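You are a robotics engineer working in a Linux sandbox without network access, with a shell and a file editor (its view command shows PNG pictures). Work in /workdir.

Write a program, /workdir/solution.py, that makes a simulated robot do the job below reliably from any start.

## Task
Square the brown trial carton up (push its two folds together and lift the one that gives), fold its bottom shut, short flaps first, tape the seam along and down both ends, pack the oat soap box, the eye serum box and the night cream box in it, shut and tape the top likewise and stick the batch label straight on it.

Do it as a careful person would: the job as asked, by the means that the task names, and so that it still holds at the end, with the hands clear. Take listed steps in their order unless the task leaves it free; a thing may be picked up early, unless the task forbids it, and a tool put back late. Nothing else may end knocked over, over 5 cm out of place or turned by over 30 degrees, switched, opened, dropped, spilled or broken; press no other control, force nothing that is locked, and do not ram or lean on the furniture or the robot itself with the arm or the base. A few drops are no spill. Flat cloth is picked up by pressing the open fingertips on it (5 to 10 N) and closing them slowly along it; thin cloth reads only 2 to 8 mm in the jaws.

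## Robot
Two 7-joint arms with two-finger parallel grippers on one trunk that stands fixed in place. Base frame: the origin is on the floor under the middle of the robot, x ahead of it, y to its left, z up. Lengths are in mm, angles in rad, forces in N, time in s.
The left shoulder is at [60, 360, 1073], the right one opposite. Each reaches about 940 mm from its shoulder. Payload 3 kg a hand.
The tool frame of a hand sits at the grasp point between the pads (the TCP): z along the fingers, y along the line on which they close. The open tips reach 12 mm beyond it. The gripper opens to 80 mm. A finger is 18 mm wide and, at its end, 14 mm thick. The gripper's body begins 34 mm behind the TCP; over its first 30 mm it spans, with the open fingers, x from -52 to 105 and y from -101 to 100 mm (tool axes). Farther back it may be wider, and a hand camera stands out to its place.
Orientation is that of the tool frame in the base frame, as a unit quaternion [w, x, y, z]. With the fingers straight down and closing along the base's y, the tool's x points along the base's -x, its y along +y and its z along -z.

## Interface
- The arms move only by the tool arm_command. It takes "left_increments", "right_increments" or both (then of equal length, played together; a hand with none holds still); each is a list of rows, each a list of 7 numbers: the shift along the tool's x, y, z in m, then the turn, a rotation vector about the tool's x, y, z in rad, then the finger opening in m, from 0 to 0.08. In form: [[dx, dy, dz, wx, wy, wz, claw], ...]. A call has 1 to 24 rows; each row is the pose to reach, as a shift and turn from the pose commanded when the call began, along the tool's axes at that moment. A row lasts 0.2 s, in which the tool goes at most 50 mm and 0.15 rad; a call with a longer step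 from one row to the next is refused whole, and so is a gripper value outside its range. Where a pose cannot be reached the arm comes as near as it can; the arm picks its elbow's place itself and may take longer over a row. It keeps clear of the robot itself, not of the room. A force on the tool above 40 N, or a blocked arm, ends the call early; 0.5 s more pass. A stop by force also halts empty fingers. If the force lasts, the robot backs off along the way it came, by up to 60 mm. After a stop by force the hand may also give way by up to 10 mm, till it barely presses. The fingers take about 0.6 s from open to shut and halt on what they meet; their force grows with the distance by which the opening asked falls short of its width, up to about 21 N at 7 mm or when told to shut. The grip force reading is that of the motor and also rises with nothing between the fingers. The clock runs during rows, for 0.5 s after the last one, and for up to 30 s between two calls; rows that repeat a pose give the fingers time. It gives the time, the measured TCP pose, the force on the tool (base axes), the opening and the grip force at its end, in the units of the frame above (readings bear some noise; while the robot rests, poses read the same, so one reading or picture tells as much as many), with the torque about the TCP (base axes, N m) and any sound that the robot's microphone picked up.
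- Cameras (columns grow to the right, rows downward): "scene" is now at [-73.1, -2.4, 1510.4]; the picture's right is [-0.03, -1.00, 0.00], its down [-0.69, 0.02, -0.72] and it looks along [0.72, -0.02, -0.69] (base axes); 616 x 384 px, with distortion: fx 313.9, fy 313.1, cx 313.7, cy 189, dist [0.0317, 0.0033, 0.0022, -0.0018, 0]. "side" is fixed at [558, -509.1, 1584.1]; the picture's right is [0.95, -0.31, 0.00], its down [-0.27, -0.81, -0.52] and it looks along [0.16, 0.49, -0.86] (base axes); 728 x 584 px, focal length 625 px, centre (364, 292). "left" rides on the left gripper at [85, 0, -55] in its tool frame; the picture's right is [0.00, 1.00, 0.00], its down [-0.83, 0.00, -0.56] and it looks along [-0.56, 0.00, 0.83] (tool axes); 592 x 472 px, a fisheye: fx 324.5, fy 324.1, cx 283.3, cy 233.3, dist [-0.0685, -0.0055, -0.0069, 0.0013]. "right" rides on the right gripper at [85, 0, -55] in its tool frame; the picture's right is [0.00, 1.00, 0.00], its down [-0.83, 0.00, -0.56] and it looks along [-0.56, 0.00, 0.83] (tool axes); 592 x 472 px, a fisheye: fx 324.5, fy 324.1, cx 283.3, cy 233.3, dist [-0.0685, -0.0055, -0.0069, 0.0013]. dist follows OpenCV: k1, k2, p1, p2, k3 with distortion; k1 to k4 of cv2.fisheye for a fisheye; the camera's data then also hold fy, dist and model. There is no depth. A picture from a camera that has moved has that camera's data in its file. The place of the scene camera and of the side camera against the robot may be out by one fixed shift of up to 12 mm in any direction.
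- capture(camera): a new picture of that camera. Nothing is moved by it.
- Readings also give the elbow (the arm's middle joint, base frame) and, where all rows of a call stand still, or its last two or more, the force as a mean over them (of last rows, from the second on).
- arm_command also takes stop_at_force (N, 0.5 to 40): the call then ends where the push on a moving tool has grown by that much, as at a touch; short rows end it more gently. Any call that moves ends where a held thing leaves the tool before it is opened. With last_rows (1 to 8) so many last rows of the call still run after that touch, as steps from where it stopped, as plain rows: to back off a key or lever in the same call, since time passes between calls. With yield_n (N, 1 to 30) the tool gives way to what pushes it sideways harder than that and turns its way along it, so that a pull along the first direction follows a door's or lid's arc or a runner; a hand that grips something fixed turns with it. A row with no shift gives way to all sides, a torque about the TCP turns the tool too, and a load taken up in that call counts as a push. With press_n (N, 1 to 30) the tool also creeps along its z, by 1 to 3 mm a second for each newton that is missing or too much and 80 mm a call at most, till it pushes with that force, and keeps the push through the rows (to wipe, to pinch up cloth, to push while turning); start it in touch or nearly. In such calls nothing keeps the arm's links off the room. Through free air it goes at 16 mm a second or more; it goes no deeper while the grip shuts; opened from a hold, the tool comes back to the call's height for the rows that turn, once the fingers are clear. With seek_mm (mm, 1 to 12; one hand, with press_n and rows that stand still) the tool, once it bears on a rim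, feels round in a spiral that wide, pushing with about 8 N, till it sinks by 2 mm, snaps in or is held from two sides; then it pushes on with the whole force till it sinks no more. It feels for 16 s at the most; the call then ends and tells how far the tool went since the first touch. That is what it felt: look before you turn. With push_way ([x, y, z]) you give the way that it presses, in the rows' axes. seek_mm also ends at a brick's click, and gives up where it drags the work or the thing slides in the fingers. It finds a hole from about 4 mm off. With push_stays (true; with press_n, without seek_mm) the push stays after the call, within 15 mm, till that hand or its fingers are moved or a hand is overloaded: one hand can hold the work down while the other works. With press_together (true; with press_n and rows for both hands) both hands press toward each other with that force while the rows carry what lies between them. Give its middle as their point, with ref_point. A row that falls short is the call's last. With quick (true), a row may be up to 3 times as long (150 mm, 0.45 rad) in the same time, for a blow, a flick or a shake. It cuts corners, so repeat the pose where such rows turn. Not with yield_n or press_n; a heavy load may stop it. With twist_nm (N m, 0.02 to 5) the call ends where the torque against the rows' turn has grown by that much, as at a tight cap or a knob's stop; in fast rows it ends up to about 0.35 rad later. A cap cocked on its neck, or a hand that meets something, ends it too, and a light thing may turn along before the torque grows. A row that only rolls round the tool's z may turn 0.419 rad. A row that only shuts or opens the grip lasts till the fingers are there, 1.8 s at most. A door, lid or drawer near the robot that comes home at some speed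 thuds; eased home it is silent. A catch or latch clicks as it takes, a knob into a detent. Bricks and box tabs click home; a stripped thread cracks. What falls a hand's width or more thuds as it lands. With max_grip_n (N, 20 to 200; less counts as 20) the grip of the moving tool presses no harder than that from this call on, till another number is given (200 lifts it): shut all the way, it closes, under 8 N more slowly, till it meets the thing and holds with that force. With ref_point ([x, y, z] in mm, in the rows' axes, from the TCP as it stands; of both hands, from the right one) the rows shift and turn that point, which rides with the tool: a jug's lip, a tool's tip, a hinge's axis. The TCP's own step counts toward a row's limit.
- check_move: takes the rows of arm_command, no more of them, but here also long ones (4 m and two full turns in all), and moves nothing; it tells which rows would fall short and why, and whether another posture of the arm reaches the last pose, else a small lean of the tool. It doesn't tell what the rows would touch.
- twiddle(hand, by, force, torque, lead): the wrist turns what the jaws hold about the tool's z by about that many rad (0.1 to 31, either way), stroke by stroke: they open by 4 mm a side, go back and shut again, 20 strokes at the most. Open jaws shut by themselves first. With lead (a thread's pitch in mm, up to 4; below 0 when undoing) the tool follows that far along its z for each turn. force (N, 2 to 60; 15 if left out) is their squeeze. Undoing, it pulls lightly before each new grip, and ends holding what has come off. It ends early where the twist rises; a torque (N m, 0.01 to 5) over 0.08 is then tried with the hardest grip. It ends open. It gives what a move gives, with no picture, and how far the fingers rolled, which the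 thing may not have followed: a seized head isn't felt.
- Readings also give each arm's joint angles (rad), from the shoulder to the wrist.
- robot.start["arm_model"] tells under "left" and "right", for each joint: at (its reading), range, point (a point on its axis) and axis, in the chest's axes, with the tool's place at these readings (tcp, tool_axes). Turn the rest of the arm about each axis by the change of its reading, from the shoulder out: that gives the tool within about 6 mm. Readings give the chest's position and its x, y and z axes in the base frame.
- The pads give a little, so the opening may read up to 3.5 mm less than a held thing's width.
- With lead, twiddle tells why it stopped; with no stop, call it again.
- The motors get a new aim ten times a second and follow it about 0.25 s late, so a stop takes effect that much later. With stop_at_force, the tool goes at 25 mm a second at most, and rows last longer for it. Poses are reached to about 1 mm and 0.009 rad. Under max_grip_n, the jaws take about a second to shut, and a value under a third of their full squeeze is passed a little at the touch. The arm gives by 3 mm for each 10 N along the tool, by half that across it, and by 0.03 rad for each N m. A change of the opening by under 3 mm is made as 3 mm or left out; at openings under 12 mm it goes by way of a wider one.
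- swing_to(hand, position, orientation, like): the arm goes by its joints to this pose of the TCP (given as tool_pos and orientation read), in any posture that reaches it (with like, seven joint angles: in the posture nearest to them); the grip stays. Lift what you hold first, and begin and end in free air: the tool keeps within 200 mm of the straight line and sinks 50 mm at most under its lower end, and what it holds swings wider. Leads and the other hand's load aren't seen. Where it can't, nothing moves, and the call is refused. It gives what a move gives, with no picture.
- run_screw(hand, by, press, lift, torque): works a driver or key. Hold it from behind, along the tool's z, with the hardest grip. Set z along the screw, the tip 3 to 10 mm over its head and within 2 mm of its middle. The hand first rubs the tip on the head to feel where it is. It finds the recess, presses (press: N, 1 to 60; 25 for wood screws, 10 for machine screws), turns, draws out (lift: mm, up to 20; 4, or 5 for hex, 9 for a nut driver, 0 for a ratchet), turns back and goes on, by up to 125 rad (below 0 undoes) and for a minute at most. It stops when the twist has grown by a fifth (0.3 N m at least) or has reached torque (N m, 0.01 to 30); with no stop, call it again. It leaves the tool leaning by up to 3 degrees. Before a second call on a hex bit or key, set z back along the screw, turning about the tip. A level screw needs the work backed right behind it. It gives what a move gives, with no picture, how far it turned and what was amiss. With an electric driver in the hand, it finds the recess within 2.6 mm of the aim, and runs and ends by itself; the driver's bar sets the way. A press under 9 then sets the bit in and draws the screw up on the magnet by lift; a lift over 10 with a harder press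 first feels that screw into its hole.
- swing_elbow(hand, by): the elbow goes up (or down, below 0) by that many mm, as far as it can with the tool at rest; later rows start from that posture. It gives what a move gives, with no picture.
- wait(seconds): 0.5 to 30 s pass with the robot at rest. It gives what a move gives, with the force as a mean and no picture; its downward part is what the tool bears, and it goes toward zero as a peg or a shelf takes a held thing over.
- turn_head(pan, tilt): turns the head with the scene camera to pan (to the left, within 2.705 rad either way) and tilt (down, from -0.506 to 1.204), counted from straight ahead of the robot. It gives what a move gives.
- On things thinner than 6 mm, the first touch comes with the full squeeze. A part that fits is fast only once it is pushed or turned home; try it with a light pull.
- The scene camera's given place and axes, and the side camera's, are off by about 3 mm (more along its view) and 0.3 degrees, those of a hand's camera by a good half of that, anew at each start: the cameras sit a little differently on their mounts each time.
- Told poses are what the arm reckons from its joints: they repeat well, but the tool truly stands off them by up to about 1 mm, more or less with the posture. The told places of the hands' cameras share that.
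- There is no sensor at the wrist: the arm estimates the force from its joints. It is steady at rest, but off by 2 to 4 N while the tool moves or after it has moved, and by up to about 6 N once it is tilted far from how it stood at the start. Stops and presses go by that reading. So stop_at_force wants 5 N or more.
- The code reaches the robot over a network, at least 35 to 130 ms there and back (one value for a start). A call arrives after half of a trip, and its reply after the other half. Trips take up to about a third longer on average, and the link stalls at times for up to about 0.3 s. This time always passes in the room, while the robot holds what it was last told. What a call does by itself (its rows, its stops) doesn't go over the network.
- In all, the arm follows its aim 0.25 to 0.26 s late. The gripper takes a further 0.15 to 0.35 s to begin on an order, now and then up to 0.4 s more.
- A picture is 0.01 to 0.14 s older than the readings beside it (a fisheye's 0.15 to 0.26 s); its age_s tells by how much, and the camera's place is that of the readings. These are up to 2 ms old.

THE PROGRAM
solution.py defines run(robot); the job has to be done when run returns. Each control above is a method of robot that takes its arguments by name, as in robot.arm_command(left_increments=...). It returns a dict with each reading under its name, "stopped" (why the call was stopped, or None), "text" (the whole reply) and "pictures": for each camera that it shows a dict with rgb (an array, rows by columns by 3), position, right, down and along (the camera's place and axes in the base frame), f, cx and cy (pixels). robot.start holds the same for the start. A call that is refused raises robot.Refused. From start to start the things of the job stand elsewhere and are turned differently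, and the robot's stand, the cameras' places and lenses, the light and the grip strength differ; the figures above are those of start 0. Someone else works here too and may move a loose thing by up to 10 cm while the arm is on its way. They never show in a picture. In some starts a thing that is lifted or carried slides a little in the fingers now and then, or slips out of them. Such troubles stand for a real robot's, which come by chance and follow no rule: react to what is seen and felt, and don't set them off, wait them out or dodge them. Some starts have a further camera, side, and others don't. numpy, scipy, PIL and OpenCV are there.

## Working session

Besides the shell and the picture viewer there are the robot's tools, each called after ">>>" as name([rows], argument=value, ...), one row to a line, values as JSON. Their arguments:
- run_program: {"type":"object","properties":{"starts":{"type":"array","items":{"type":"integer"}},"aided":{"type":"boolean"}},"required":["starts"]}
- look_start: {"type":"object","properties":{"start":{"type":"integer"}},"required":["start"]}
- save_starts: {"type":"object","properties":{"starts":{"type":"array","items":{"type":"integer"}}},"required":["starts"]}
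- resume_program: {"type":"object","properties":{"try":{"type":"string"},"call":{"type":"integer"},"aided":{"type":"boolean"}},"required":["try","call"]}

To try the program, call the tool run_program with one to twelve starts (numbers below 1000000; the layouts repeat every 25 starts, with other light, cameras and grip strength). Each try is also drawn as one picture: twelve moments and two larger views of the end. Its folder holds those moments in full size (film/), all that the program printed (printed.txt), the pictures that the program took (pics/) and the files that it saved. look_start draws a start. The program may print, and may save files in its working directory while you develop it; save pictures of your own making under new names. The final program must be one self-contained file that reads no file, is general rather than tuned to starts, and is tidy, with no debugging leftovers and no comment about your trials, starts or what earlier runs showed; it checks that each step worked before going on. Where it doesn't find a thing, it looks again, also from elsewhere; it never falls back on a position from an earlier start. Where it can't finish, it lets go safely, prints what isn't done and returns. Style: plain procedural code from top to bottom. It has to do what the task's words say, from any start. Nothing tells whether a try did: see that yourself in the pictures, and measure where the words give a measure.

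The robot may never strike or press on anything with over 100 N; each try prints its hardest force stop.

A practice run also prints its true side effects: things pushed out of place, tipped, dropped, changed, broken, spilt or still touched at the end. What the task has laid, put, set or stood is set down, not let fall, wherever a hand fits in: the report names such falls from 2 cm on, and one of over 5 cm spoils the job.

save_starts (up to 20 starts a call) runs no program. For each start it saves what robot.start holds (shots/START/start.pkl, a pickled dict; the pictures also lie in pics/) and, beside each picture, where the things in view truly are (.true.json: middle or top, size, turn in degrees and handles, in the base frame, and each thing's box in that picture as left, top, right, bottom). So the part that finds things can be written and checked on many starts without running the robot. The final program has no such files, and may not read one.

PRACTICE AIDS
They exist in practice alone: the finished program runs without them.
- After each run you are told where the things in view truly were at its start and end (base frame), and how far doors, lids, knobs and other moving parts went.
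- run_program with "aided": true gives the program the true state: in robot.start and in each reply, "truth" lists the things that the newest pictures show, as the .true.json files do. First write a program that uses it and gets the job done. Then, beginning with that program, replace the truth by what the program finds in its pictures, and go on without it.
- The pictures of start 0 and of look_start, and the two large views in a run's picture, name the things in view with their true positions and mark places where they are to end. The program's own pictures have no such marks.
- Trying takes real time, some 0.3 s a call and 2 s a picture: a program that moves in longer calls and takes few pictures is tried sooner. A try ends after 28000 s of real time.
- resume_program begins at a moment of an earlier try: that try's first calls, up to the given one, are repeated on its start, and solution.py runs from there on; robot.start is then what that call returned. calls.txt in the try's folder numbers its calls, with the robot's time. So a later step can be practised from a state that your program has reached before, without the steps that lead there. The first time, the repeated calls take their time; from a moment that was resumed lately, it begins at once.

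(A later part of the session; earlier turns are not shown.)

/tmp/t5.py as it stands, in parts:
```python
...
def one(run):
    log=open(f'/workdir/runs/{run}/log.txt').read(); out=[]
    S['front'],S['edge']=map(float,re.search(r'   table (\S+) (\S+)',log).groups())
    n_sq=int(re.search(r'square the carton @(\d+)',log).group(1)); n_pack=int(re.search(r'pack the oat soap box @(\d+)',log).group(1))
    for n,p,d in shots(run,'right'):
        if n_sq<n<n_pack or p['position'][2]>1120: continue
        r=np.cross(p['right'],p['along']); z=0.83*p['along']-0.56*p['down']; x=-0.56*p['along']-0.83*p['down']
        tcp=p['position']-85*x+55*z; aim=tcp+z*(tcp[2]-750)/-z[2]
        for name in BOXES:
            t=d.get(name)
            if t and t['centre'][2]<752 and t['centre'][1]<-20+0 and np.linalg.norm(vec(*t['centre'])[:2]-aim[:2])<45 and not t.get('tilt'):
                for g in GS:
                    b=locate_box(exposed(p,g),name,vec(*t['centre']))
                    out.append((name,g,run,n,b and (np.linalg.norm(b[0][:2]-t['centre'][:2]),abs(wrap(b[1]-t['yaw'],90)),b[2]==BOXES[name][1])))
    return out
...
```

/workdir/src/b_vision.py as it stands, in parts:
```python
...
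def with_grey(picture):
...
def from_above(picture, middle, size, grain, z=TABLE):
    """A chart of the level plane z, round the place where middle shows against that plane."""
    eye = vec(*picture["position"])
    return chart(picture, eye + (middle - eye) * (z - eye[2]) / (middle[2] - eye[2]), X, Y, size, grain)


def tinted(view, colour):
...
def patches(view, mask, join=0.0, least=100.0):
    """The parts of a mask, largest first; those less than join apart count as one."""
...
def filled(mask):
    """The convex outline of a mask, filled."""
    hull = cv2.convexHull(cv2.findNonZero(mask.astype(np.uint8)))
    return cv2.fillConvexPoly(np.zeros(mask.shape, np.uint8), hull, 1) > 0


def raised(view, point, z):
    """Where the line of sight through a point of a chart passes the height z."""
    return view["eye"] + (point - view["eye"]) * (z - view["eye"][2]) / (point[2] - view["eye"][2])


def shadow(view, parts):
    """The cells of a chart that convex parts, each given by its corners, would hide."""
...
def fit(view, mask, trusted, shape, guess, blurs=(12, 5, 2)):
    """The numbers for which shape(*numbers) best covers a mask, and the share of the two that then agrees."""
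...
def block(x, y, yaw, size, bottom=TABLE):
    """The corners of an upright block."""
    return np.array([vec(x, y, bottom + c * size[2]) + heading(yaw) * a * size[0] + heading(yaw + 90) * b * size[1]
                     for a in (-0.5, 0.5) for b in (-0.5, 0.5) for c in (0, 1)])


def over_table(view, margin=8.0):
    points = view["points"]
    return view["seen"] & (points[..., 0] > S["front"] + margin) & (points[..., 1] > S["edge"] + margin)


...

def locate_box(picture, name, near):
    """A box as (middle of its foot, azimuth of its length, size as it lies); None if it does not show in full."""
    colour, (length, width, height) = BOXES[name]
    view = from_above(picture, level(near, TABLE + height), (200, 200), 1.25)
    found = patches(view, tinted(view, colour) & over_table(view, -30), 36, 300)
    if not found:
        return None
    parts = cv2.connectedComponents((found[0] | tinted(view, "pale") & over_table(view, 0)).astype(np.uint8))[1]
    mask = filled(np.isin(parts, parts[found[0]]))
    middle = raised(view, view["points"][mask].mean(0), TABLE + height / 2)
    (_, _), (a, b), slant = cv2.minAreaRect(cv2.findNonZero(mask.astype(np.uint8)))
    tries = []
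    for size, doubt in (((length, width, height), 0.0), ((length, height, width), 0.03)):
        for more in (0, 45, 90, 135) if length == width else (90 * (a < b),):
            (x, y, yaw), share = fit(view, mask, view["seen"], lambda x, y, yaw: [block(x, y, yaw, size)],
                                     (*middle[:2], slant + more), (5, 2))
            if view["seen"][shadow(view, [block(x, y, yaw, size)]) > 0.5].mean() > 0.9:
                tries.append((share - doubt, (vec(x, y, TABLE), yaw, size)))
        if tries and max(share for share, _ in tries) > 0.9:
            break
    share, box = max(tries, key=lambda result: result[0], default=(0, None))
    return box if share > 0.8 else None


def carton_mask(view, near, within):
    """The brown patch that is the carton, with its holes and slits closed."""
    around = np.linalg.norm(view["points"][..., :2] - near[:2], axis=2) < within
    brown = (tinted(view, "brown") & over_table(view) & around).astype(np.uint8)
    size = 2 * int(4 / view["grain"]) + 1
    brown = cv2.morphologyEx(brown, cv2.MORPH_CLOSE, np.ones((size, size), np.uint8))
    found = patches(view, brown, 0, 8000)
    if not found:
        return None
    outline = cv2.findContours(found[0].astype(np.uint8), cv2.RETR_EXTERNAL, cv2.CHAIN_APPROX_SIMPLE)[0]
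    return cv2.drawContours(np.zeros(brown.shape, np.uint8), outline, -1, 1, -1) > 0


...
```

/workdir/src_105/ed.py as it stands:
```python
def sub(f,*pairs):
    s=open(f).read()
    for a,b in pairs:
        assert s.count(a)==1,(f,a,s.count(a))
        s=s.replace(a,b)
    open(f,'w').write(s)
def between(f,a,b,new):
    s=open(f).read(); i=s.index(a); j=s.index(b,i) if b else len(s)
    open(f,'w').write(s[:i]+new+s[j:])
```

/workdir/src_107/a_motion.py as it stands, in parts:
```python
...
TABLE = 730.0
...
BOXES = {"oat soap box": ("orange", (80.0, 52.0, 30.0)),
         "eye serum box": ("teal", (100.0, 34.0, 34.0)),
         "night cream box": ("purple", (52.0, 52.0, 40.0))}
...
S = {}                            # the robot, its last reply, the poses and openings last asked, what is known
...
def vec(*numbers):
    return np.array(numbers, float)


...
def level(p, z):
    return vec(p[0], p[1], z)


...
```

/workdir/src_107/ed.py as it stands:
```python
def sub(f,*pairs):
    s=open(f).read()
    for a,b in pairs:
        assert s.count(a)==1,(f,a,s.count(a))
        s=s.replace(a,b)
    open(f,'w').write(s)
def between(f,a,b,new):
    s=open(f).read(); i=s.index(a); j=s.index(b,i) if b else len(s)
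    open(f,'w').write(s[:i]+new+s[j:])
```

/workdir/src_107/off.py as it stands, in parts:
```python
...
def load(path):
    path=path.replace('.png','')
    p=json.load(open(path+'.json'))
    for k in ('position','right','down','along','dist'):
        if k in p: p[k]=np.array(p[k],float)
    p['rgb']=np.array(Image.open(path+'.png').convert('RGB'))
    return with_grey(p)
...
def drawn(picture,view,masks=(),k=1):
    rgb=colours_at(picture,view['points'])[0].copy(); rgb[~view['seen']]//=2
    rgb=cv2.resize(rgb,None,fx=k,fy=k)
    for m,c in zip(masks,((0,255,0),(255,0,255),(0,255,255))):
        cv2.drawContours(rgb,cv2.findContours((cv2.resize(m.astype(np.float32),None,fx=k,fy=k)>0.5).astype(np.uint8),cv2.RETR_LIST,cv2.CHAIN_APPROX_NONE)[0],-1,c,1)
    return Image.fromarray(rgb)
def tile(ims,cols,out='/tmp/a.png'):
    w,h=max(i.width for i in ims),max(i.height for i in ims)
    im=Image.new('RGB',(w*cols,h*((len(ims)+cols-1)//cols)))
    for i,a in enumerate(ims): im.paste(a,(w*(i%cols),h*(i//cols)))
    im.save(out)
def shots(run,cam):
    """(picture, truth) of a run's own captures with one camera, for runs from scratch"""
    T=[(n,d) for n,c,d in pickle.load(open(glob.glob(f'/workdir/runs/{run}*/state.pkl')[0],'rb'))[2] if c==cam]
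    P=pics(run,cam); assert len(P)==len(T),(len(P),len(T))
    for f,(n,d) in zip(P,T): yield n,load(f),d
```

```bash
cd /workdir; python3 /tmp/t5.py /workdir/src_107; cp /tmp/t5.pkl /tmp/t5_old.pkl; echo; python3 /tmp/t5.py; python3 - <<'E'
import pickle
a=pickle.load(open('/tmp/t5_old.pkl','rb')); b=pickle.load(open('/tmp/t5.pkl','rb'))
print([(r[0],r[2],r[3]) for r in a if r[1]==0 and not r[4]])
print([(r[0],r[2],r[3]) for r in b if r[1]==0 and not r[4]])
E
```

```text
oat soap box 0 87 missed 10 err [1.8 3.5 5.9] yaw [1.4 2. ] wrong side 0
oat soap box 100 87 missed 10 err [2.1 3.6 5.8] yaw [1.1 1.9] wrong side 0
oat soap box 190 87 missed 40 err [1.9 3.1 5. ] yaw [2.1 9.1] wrong side 0
oat soap box 215 87 missed 86 err [3.4 3.4 3.4] yaw [0.8 0.8] wrong side 0

oat soap box 0 87 missed 10 err [1.8 3.5 5.9] yaw [1.4 2. ] wrong side 0
oat soap box 100 87 missed 10 err [2.1 3.6 5.8] yaw [1.1 1.9] wrong side 0
oat soap box 190 87 missed 11 err [2.  3.4 6. ] yaw [1.5 2.2] wrong side 0
oat soap box 215 87 missed 20 err [ 2.3  4.3 13.1] yaw [1.6 5.7] wrong side 0
oat soap box 230 87 missed 30 err [2.4 4.2 5.8] yaw [2.4 5.6] wrong side 0
eye serum box 0 86 missed 0 err [2.3 4.  5.1] yaw [0.8 2.3] wrong side 0
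eye serum box 100 86 missed 1 err [2.3 4.  5.1] yaw [0.8 2.2] wrong side 0
eye serum box 190 86 missed 1 err [2.2 4.  5.1] yaw [0.8 2.3] wrong side 0
eye serum box 215 86 missed 9 err [2.1 4.  4.8] yaw [0.8 3.8] wrong side 0
eye serum box 230 86 missed 27 err [2.4 4.  4.6] yaw [1.2 3. ] wrong side 0
night cream box 0 83 missed 0 err [2.1 3.8 5.5] yaw [1.2 2.4] wrong side 1
night cream box 100 83 missed 0 err [2.1 3.8 5.5] yaw [1.2 2.1] wrong side 2
night cream box 190 83 missed 0 err [2.  3.7 5.5] yaw [1.1 1.9] wrong side 1
night cream box 215 83 missed 24 err [2.2 4.1 5.5] yaw [1.1 1.9] wrong side 1
night cream box 230 83 missed 29 err [2.1 4.2 5.5] yaw [1.4 2.9] wrong side 1
[('oat soap box', '105_start405', 608), ('oat soap box', '105_start409', 664), ('oat soap box', '105_start414', 602), ('oat soap box', '105_start421', 646), ('oat soap box', '105_start423', 8), ('oat soap box', '105_start423', 14), ('oat soap box', '106_start400', 604), ('oat soap box', '106_start402', 616), ('oat soap box', '106_start410', 8), ('oat soap box', '106_start410', 14)]
[('oat soap box', '105_start405', 608), ('oat soap box', '105_start409', 664), ('oat soap box', '105_start414', 602), ('oat soap box', '105_start421', 646), ('oat soap box', '105_start423', 8), ('oat soap box', '105_start423', 14), ('oat soap box', '106_start400', 604), ('oat soap box', '106_start402', 616), ('oat soap box', '106_start410', 8), ('oat soap box', '106_start410', 14)]Traceback (most recent call last):
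  File "/tmp/t5.py", line 33, in <module>
    print(name,g,len(a),'missed',len(a)-len(f),'err',np.percentile(f[:,0],(50,90,100)),'yaw',np.percentile(f[:,1],(90,100)),'wrong side',int((f[:,2]==0).sum()))
                                                     ~~~~~~~~~~~~~^^^^^^^^^^^^^^^^^^^^
    return _quantile_unchecked(
        a, q, axis, out, overwrite_input, method, keepdims, weights)
    return _ureduce(a,
                    func=_quantile_ureduce_func,
    ...<5 lines>...
                    overwrite_input=overwrite_input,
                    method=method)
    r = func(a, **kwargs)
    result = _quantile(arr,
                       quantiles=q,
    ...<2 lines>...
                       out=out,
                       weights=wgt)
    slices_having_nans = np.isnan(arr[-1, ...])
                                  ~~~^^^^^^^^^
IndexError: index -1 is out of bounds for axis 0 with size 0
```

```bash
cd /workdir; cat > /tmp/t6.py <<'E'
exec(open('/workdir/src/off.py').read())
import re
R=pickle.load(open('/tmp/t5.pkl','rb'))
def exposed(p,grey):
    if not grey: return p
    q=dict(p); q['rgb']=np.clip(p['rgb']*(grey/p['grey'].mean()),0,255).astype(np.uint8); return with_grey(q)
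base=[(r[0],r[2],r[3]) for r in R if r[1]==0 and not r[4]]
want=[(n,0,r,k) for n,r,k in base[::2]]
for name in BOXES:
    want+=[(r[0],215,r[2],r[3]) for r in R if r[0]==name and r[1]==215 and not r[4] and (r[0],r[2],r[3]) not in base][::3][:5]
ims=[]
for name,g,run,k in want:
    log=open(f'/workdir/runs/{run}/log.txt').read()
    S['front'],S['edge']=map(float,re.search(r'   table (\S+) (\S+)',log).groups())
    for n,p,d in shots(run,'right'):
        if n==k:
            p=exposed(p,g); colour,(l,w,h)=BOXES[name]
            view=from_above(p,level(vec(*d[name]['centre']),TABLE+h),(120,120),1.25)
            im=drawn(p,view,[tinted(view,colour),tinted(view,'pale')],1)
            ImageDraw.Draw(im).text((2,2),f"{run[-3:]} {k} g{g} {p['grey'].round()}",fill=(255,0,0)); ims.append(im); break
tile(ims,6)
E
python3 /tmp/t6.py
```

```text
(no output)
```

View /tmp/a.png

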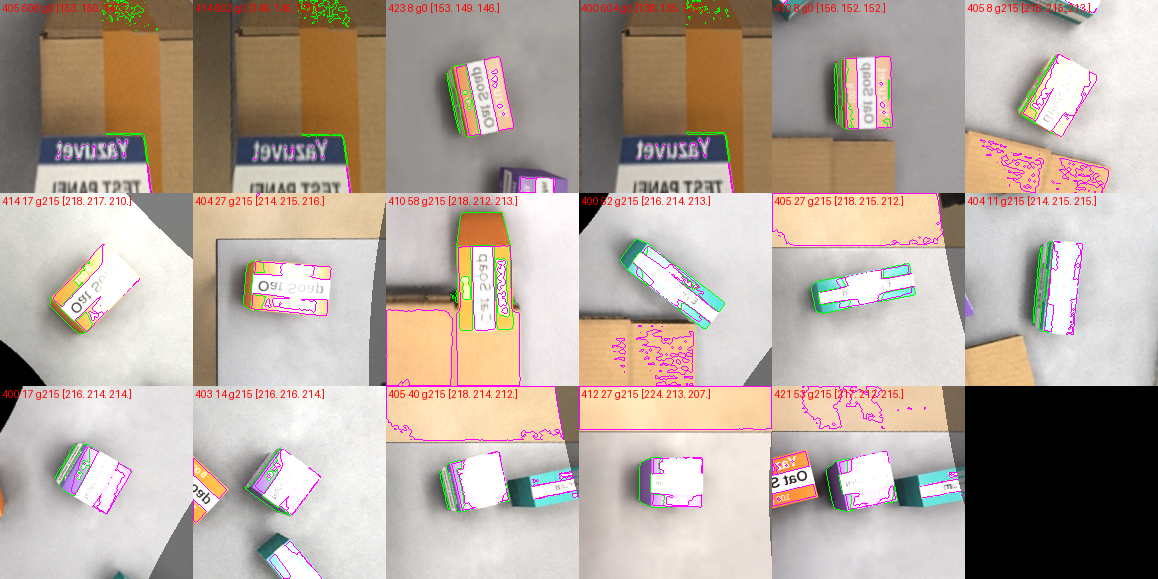

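```bash
cd /workdir/src; cat > /tmp/e1.py <<'E'
from ed import *
s=open('b_vision.py').read()
a=s.index('def locate_box(picture, name, near):'); b=s.index('def carton_mask(')
s=s[:a]+'''def fit_box(view, mask, length, width, height):
    """The box that has this outline, lying on its face or on its side; None if neither fits."""
    middle = raised(view, view["points"][mask].mean(0), TABLE + height / 2)
    (_, _), (a, b), slant = cv2.minAreaRect(cv2.findNonZero(mask.astype(np.uint8)))
    tries = []
    for size, doubt in (((length, width, height), 0.0), ((length, height, width), 0.03)):
        for more in (0, 45, 90, 135) if length == width else (90 * (a < b),):
            (x, y, yaw), share = fit(view, mask, view["seen"], lambda x, y, yaw: [block(x, y, yaw, size)],
                                     (*middle[:2], slant + more), (5, 2))
            if view["seen"][shadow(view, [block(x, y, yaw, size)]) > 0.5].mean() > 0.9:
                tries.append((share - doubt, (vec(x, y, TABLE), yaw, size)))
        if tries and max(share for share, _ in tries) > 0.9:
            break
    share, box = max(tries, key=lambda result: result[0], default=(0, None))
    return box if share > 0.8 else None


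def locate_box(picture, name, near):
    """A box as (middle of its foot, azimuth of its length, size as it lies); None if it does not show in full.

    Glare may bleach its glossy top, so pale or white cells that touch its colour are tried as parts of it.
    """
    colour, size = BOXES[name]
    view = from_above(picture, level(near, TABLE + size[2]), (200, 200), 1.25)
    found = patches(view, tinted(view, colour) & over_table(view, -30), 36, 300)
    pale, white = tinted(view, "pale") & over_table(view, 0), tinted(view, "white")
    for glare in (pale, pale | white, white) if found else ():
        parts = cv2.connectedComponents((found[0] | glare).astype(np.uint8))[1]
        box = fit_box(view, filled(np.isin(parts, parts[found[0]])), *size)
        if box:
            return box
    return None


'''+s[b:]
open('b_vision.py','w').write(s)
E
PYTHONPATH=. python3 /tmp/e1.py; sed -i "s/if n_sq<n<n_pack or p/if n_sq<n<n_pack or n>n_fold or p/; s/^    for n,p,d in shots(run,'right'):/    n_fold=n_pack+150\n&/" /tmp/t5.py; grep -n "@" ../runs/106_start400/log.txt | head -30; python3 /tmp/t5.py
```

```text
1:STEP 0 find the table @0 t=0
3:STEP 1 set the boxes aside @5 t=6
7:> take_box @14 t=18
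12:> take_box @27 t=40
17:> take_box @40 t=62
22:STEP 2 square the carton @55 t=90
23:> fetch_carton @55 t=90
25:    T  @61 bb=0 bt=0 bw=178 fb=0 ft=0 lb=0 lt=0 lw=2 rt=-0 | inside [690.0, 105.0, 808.0] y-90 tNone
26:    [flat] @65 l [738.4 110.9 754.3] e[0. 0. 0.] F[ 1.7 -0.3  2.1] g49.9
27:    [flat] @65 r [740.8 -99.5 754.9] e[0.6 0.3 0. ] F[-0.2 -0.5  1.3] g50.2
28:    [dragged] @66 l [701.9 -38.7 754.4] e[1.9 1.3 4.1] F[3.8 3.9 7.8] g49.9
29:    [dragged] @66 r [ 701.2 -248.5  754.3] e[1.2 1.5 3.4] F[1.6 4.  8.2] g50.2
31:    T  @72 bb=0 bt=0 bw=178 fb=0 ft=0 lb=0 lt=0 lw=2 rt=-0 | inside [655.0, -44.0, 808.0] y-91 tNone
32:> pop_open @72 t=127
33:    [table] @76 l [703.5  90.  742.5] e[0. 0. 0.] F[-0.3 -1.1  0.9] g43.9
34:    [table] @76 r [ 702.1 -329.1  742.4] e[0.4 0.3 0. ] F[ 0.  -0.2  0.7] g44.2
35:    [in] @77 l [703.7  71.  743.4] e[0.3 2.  0.4] F[-0.3  4.2  0.6] g44.2
36:    [in] @77 r [ 701.7 -316.7  745.1] e[-0.1 -2.3  0.2] F[ 0.2 -3.  -1.3] g44.5
37:    [pressed] @79 l [706.1  81.9 742.9] e[ 2.7 12.9 -0.1] F[ 1.2 22.1  4.1] g43.9
38:    [pressed] @79 r [ 702.3 -305.   745.2] e[0. 0. 0.] F[ -0.8 -27.3   0.9] g44.2
39:    [lift] @80 l [706.7  83.  742.7] e[ 3.3 14.  -0.3] F[ 1.1 24.4  4.3] g43.9
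40:    [lift] @80 r [ 702.  -301.2  771.6] e[0. 0. 0.] F[ -0.3 -27.1   0.8] g44.5
41:    [lift] @81 l [706.6  83.2 742.7] e[ 3.2 14.2 -0.3] F[ 1.  24.7  4.2] g43.9
42:    [lift] @81 r [ 702.5 -292.8  800. ] e[0. 0. 0.] F[ -4.2 -27.4   6.7] g44.5
43:    [lift] @82 l [704.8  75.5 742.7] e[ 1.4  6.5 -0.3] F[ 0.7 11.   2. ] g43.9
44:    [lift] @82 r [ 702.  -291.4  819.9] e[0. 0. 0.] F[  1.4 -10.7   2.1] g44.5
45:    [lift] @83 l [704.1  72.9 742.8] e[ 0.7  3.9 -0.2] F[-0.1  7.4  0.3] g43.9
46:    [lift] @83 r [ 702.1 -279.7  840.4] e[0. 0. 0.] F[-0.5 -7.   1.7] g44.5
47:    [held] @85 l [703.8  72.  746.9] e[0.6 1.1 0.2] F[ 1.5  1.9 -0.5] g43.9
48:    [held] @85 r [ 701.7 -235.2  865.2] e[-0.4  2.  -0.9] F[-0.7 -3.2  1.2] g44.2
oat soap box 0 81 missed 0 err [2.2 3.7 5.9] yaw [1.4 2. ] wrong side 0
oat soap box 100 81 missed 0 err [2.2 3.8 5.8] yaw [1.1 1.9] wrong side 0
oat soap box 190 81 missed 0 err [2.  3.6 6. ] yaw [1.5 2.2] wrong side 0
oat soap box 215 81 missed 0 err [ 2.   4.3 13.1] yaw [1.5 5.7] wrong side 0
oat soap box 230 81 missed 2 err [2.3 3.9 5.8] yaw [1.8 5.6] wrong side 0
eye serum box 0 86 missed 0 err [2.3 4.  5.1] yaw [0.8 2.3] wrong side 0
eye serum box 100 86 missed 1 err [2.3 4.  5.1] yaw [0.8 2.2] wrong side 0
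eye serum box 190 86 missed 1 err [2.2 4.  5.1] yaw [0.8 2.3] wrong side 0
eye serum box 215 86 missed 1 err [2.5 4.1 7. ] yaw [0.8 3.8] wrong side 0
eye serum box 230 86 missed 5 err [2.2 4.  6.5] yaw [1.5 3. ] wrong side 0
night cream box 0 83 missed 0 err [2.1 3.8 5.5] yaw [1.2 2.4] wrong side 1
night cream box 100 83 missed 0 err [2.1 3.8 5.5] yaw [1.2 2.1] wrong side 2
night cream box 190 83 missed 0 err [2.  3.7 5.5] yaw [1.1 1.9] wrong side 1
night cream box 215 83 missed 0 err [2.1 3.8 5.5] yaw [1.6 2.7] wrong side 1
night cream box 230 83 missed 3 err [2.1 3.8 5.5] yaw [1.8 2.9] wrong side 2
```

```bash
cd /workdir/src; cat mk.py; wc -l overlay.py; sed -n 1,200p overlay.py; cat z_run.py
```

```text
#!/usr/bin/env python3
"""mk.py final | mk.py dev [CODE] [RUN MARK[#k]] ; env PEEK=0 turns dev pictures off"""
import sys, glob, pickle, base64, re, os, py_compile
parts = sorted(glob.glob('/workdir/src/[a-z]_*.py'))
text = "".join(open(p).read() for p in parts)
if sys.argv[1] == 'final':
    text = "".join(l for l in text.splitlines(True) if not l.rstrip().endswith('#DEV'))
else:
    code = sys.argv[2] if len(sys.argv) > 2 else ""
    saved = None
    if len(sys.argv) > 3:
        folder = glob.glob(f'/workdir/runs/{sys.argv[3]}*')[0]
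        side, marks, _ = pickle.load(open(glob.glob(folder + '/**/state.pkl', recursive=True)[0], 'rb'))
        name, _, k = sys.argv[4].partition('#')
        m = [m for m in marks if m[0] == name][int(k or 0)]
        saved = base64.b64encode(pickle.dumps((m[1], side, m[2]))).decode()
        print("resume", os.path.basename(folder), "call", m[1])
    trace = open('/workdir/src/trace.txt').read().split()
    text += f"\nSAVED = {saved!r}\nCODE = {code!r}\nTRACE = {trace!r}\nPEEK = {os.environ.get('PEEK', '1') == '1'}\n" + open('/workdir/src/overlay.py').read()
open('/workdir/solution.py', 'w').write(text)
py_compile.compile('/workdir/solution.py', doraise=True)
98 overlay.py


# ================= DEV OVERLAY =================
import pickle, base64, copy, zlib, traceback, time as _time, sys as _sys
np.set_printoptions(precision=1, suppress=True, linewidth=200)
D = {"n": 0, "marks": [], "T": {}, "depth": 0}
class Proxy:
    def __init__(self, robot): self._r = robot; self.start = robot.start; self.Refused = robot.Refused
    def __getattr__(self, name):
        f = getattr(self._r, name)
        def call(**k):
            r = f(**k)
            D["n"] += 1
            if name == "capture":
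                T = r.get("truth") or []
                if isinstance(T, dict): T = T["things"]
                D["new"] = {t["name"].replace("brown trial carton", "").strip() or "C": t for t in T}
                D["T"].update(D["new"])
                D.setdefault("truths", []).append((D["n"], k["camera"], D["new"]))
            else:
                open("joints.txt", "a").write(f"{D['n']} {name} " + " | ".join(f"{np.array(r[h + '_tool_pos'])} {np.round(np.degrees(r[h + '_joint angles'])).astype(int)} {np.round(r[h + '_elbow']).astype(int)}" for h in HANDS) + "\n")
                for l in r["text"].split("\n"):
                    if l.startswith("heard") and "rip" not in l: print("   **", D["n"], l[:100])
                if r.get("stopped") and "changed by as much" not in r["stopped"]: print("   !!", D["n"], r["stopped"][:150])
                if "out of reach" in r["text"]: print("   !!", D["n"], [l[:200] for l in r["text"].split("\n") if "out of reach" in l])
            return r
        return call
def mark(name):
    D["marks"].append((name, D["n"], zlib.compress(pickle.dumps({k: v for k, v in S.items() if k not in ("robot", "last")}))))
def traced(name):
    f = globals()[name]
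    def g(*a, **k):
        mark(name); print("  " * D["depth"] + f"> {name} @{D['n']} t={S['last']['time_s']:.0f}")
        D["depth"] += 1
        try: return f(*a, **k)
        finally: D["depth"] -= 1
    globals()[name] = g
def show(tag="", hands=HANDS):
    for h in ([hands] if isinstance(hands, str) else hands):
        p, R = measured(h)
        print(f"    [{tag}] @{D['n']} {h[0]} {p} e{p - S['aim'][h][0]} F{force(h)} g{gap(h)}")
def roller():
    m, yaw = S["carton"]; A = turned(UP, yaw)
    f = lambda pose: (pose[0] + pose[1] @ turned(Y, S.get('cocked', 0)) @ ROLLER - level(m, 0)) @ A
    p, R = measured('left'); rot = Rotation.from_matrix(S['aim']['left'][1].T @ R).as_rotvec()[2] / 0.03
    print(f"    roller @{D['n']} {f(measured('left'))} e {f(measured('left')) - f(S['aim']['left'])} F {(force('left') @ A)[[0, 2]]} M {vec(*S['last']['left_moment']) @ R[:, 2]:.2f} T {rot:.2f} g{gap('left')} R {(force('right') @ A)[[0, 2]]} {''.join(s[0] for s in S['sounds'])}")
def gun_in_hand():
    S["robot"].capture(camera="scene")
    t = D["new"].get("blue tape gun"); p, R = measured("left")
    print("        gun in hand", t and (vec(*t["centre"]) - p) @ R, t and [(vec(*h) - p) @ R for h in t.get("handles", [])], t and t.get("handles") and "droop %.1f" % np.degrees((((vec(*t["centre"]) - vec(*t["handles"][0])) @ R)[2] + 0.7) / 94))
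def peek(tag="", *cams):
    if not PEEK: return
    for cam in cams or (("side",) if D.get("side") else ("scene",)):
        if cam != "side" or D.get("side"): S["robot"].capture(camera=cam)
    said(tag)
def said(tag=""):
    d = D.get("new", {})
    short = lambda n: "".join(w[0] for w in n.split()[:2])
    text = " ".join(f"{short(n)}={t['now']:.0f}" for n, t in sorted(d.items()) if "now" in t)
    for a, b in (("left wall", "right wall"),):
        if a in d and b in d:
            p, q = np.array(d[a]["centre"]), np.array(d[b]["centre"]); text += f" | mid {(p + q) / 2} az {azimuth(p - q):.1f}"
    text += "".join(f" | {n} {t.get('centre', t.get('top'))} y{t['yaw']:.0f} t{t.get('tilt')}" for n, t in d.items() if n in ("C", "inside"))
    if d: print(f"    T {tag} @{D['n']}", text)
def true(name):
    t = D.get("new", {}).get(name)
    return t and (t.get("centre"), t.get("yaw"), t.get("tilt"))
for _n in TRACE: 
    if _n in globals(): traced(_n)
_run = run
STRICT = False; DROP = False; FIRST, LAST = 0, 99
def go_on(first, last=99):
    global FIRST, LAST, begin
    FIRST, LAST = first, last
    keep, begin = begin, lambda robot: None
    try: _run(S["robot"])
    finally: begin = keep
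def run(robot):
    t0 = _time.time()
    out = _sys.stdout; _sys.stdout = open("log.txt", "w", buffering=1)
    robot = Proxy(robot)
    D["side"] = "side" in robot.start.get("pictures", {})
    try:
        if SAVED:
            D["n"], D["side"], blob = pickle.loads(base64.b64decode(SAVED))
            S.update(pickle.loads(zlib.decompress(blob))); S.update(robot=robot, last=robot.start)
            if "left_tool_pos" not in S["last"]: pause(0.5)
        elif CODE: begin(robot)
        if CODE: exec(CODE, globals())
        else: _run(robot)
    except Exception:
        print("DEV EXC", D["n"], "".join(traceback.format_exc().splitlines(True)[-7:]))
    finally:
        mark("end")
        pickle.dump((D["side"], D["marks"], D.get("truths")), open("state.pkl", "wb"))
        print(f"END @{D['n']} t={S['last'].get('time_s')} real={_time.time() - t0:.0f}")
        _sys.stdout.close(); _sys.stdout = out
        print("".join(l[:200] for l in open("log.txt").readlines()[-2:]))


# ---------------------------------------------------------------- the job

def begin(robot):
    S.update(robot=robot, last=robot.start, chest=vec(*robot.start["chest position"]), sounds=[], boxes={}, again=False)
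    S.update({"camera error": np.zeros(3), "held": dict.fromkeys(HANDS)})
    S["aim"] = {hand: measured(hand) for hand in HANDS}
    S["claw"] = dict.fromkeys(HANDS, 80.0)


def stand_back():
    """Lets go of the carton, puts back the gun or a box that a hand carries and takes the hands out of the way."""
    if S["held"]["left"] == "gun" and gap("left") < 15:
        S["held"]["left"] = None
    if S["held"]["right"] and not holds_box(S["held"]["right"][0]):
        S["held"]["right"] = None
    if S["held"]["left"] == "gun":
        lay_gun_down()
    for hand in HANDS:
        p, r = S["aim"][hand]
        if not S["held"][hand]:
            attempt({hand: [(p, r)]}, claw=max(S["claw"][hand], 16))
        p = p - 25 * r[:, 2] * (r[2, 2] > -0.5 and not S["held"][hand])
        attempt({hand: [(p, r), (level(p, max(p[2] + 70, 1010)), r)]}, step=15)
    if S["held"]["right"]:
        name, (p, r) = S["held"]["right"]
        travel("right", (p + 40 * UP, r), 975, step=25)
        feel("right", p)
        release_box(name)
    rest(*HANDS)


def persist(step, *values):
    """Does a step, in five tries at the most.

    After a failed one the hands stand back, and a box that has come into the carton's way is set aside again.
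    """
    for tries in range(5):
        S["again"] = tries > 0
        try:
            if tries:
                stand_back()
            if tries and S["boxes"] and step not in (survey, park_boxes, pack):
                park_boxes()
            return step(*values)
        except (RuntimeError, S["robot"].Refused) as trouble:
            print("    TROUBLE", step.__name__, trouble, D["n"]); peek("trouble")  #DEV
            if STRICT: raise KeyError  #DEV
            if tries == 4:
                raise RuntimeError(trouble) from None


def give_up():
    """Lets go of everything and takes the hands clear, as far as that can be done."""
    try:
        stand_back()
        if S["held"]["left"] == "label":
            put_label_back()
            rest("left")
    except (RuntimeError, S["robot"].Refused) as trouble:
        print(f"The hands could not be taken clear: {trouble}.")


def run(robot):
    begin(robot)
    steps = [("find the table", survey),
             ("set the boxes aside", park_boxes),
             ("square the carton", square_carton),
             ("turn it bottom up", turn_bottom_up),
             ("open out its bottom", open_out, BOTTOM_UP),
             ("fold the bottom shut", fold_flaps, BOTTOM_UP),
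             ("tape the bottom", tape_shut, BOTTOM_UP),
             ("slide the carton clear", place_in_the_open, BOTTOM_UP),
             ("turn it on its side", turn_on_its_side),
             ("turn it upright", turn_upright),
             ("open out its top", open_out, UPRIGHT),
             *[(f"pack the {name}", pack, name) for name in STOWED],
             ("fold the top shut", fold_flaps, UPRIGHT),
             ("tape the top", tape_shut, UPRIGHT),
             ("slide the carton clear", place_in_the_open, UPRIGHT),
             ("lay the label on", lay_label, UPRIGHT + 1.5),
             ("press the label down", press_label, UPRIGHT + 1.5),
             ("put the tape gun back", return_gun),
             ("take the hands clear", rest, *HANDS)]
    for done, (_, step, *values) in enumerate(steps):
        if not FIRST <= done < LAST: continue  #DEV
        mark(f"s{done}"); print(f"STEP {done} {_} @{D['n']} t={S['last']['time_s']:.0f}")  #DEV
        try:
            persist(step, *values)
        except (RuntimeError, robot.Refused) as trouble:
            print(f"Stopped: {trouble}. Not done: {', '.join(what for what, *_ in steps[done:])}.")
            return give_up()
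    print("The carton is packed, taped and labelled.")
```

```bash
cd /workdir/src; PEEK=0 ./mk.py dev '
_wg = with_grey
_target = 100 if int(S["last"]["left_tool_pos"][0] * 10) % 3 == 0 else 212
_gain = {c: _target / _wg({k: (np.array(v) if isinstance(v, list) else v) for k, v in p.items()})["grey"].mean() for c, p in S["robot"].start["pictures"].items()}
print("GAIN", _target, _gain)
def snapshot(camera):
    if camera != "scene":
        pause(0.5)
    picture = dict(S["robot"].capture(camera=camera)["pictures"][camera])
    if camera == "right":
        picture["position"] = picture["position"] - S["aim"]["right"][1] @ S["camera error"]
    picture["rgb"] = np.clip(picture["rgb"] * _gain[camera], 0, 255).astype(np.uint8)
    picture = with_grey(picture)
    print("    grey", camera, picture["grey"])
    return picture
go_on(0)
'
```

```text
(no output)
```

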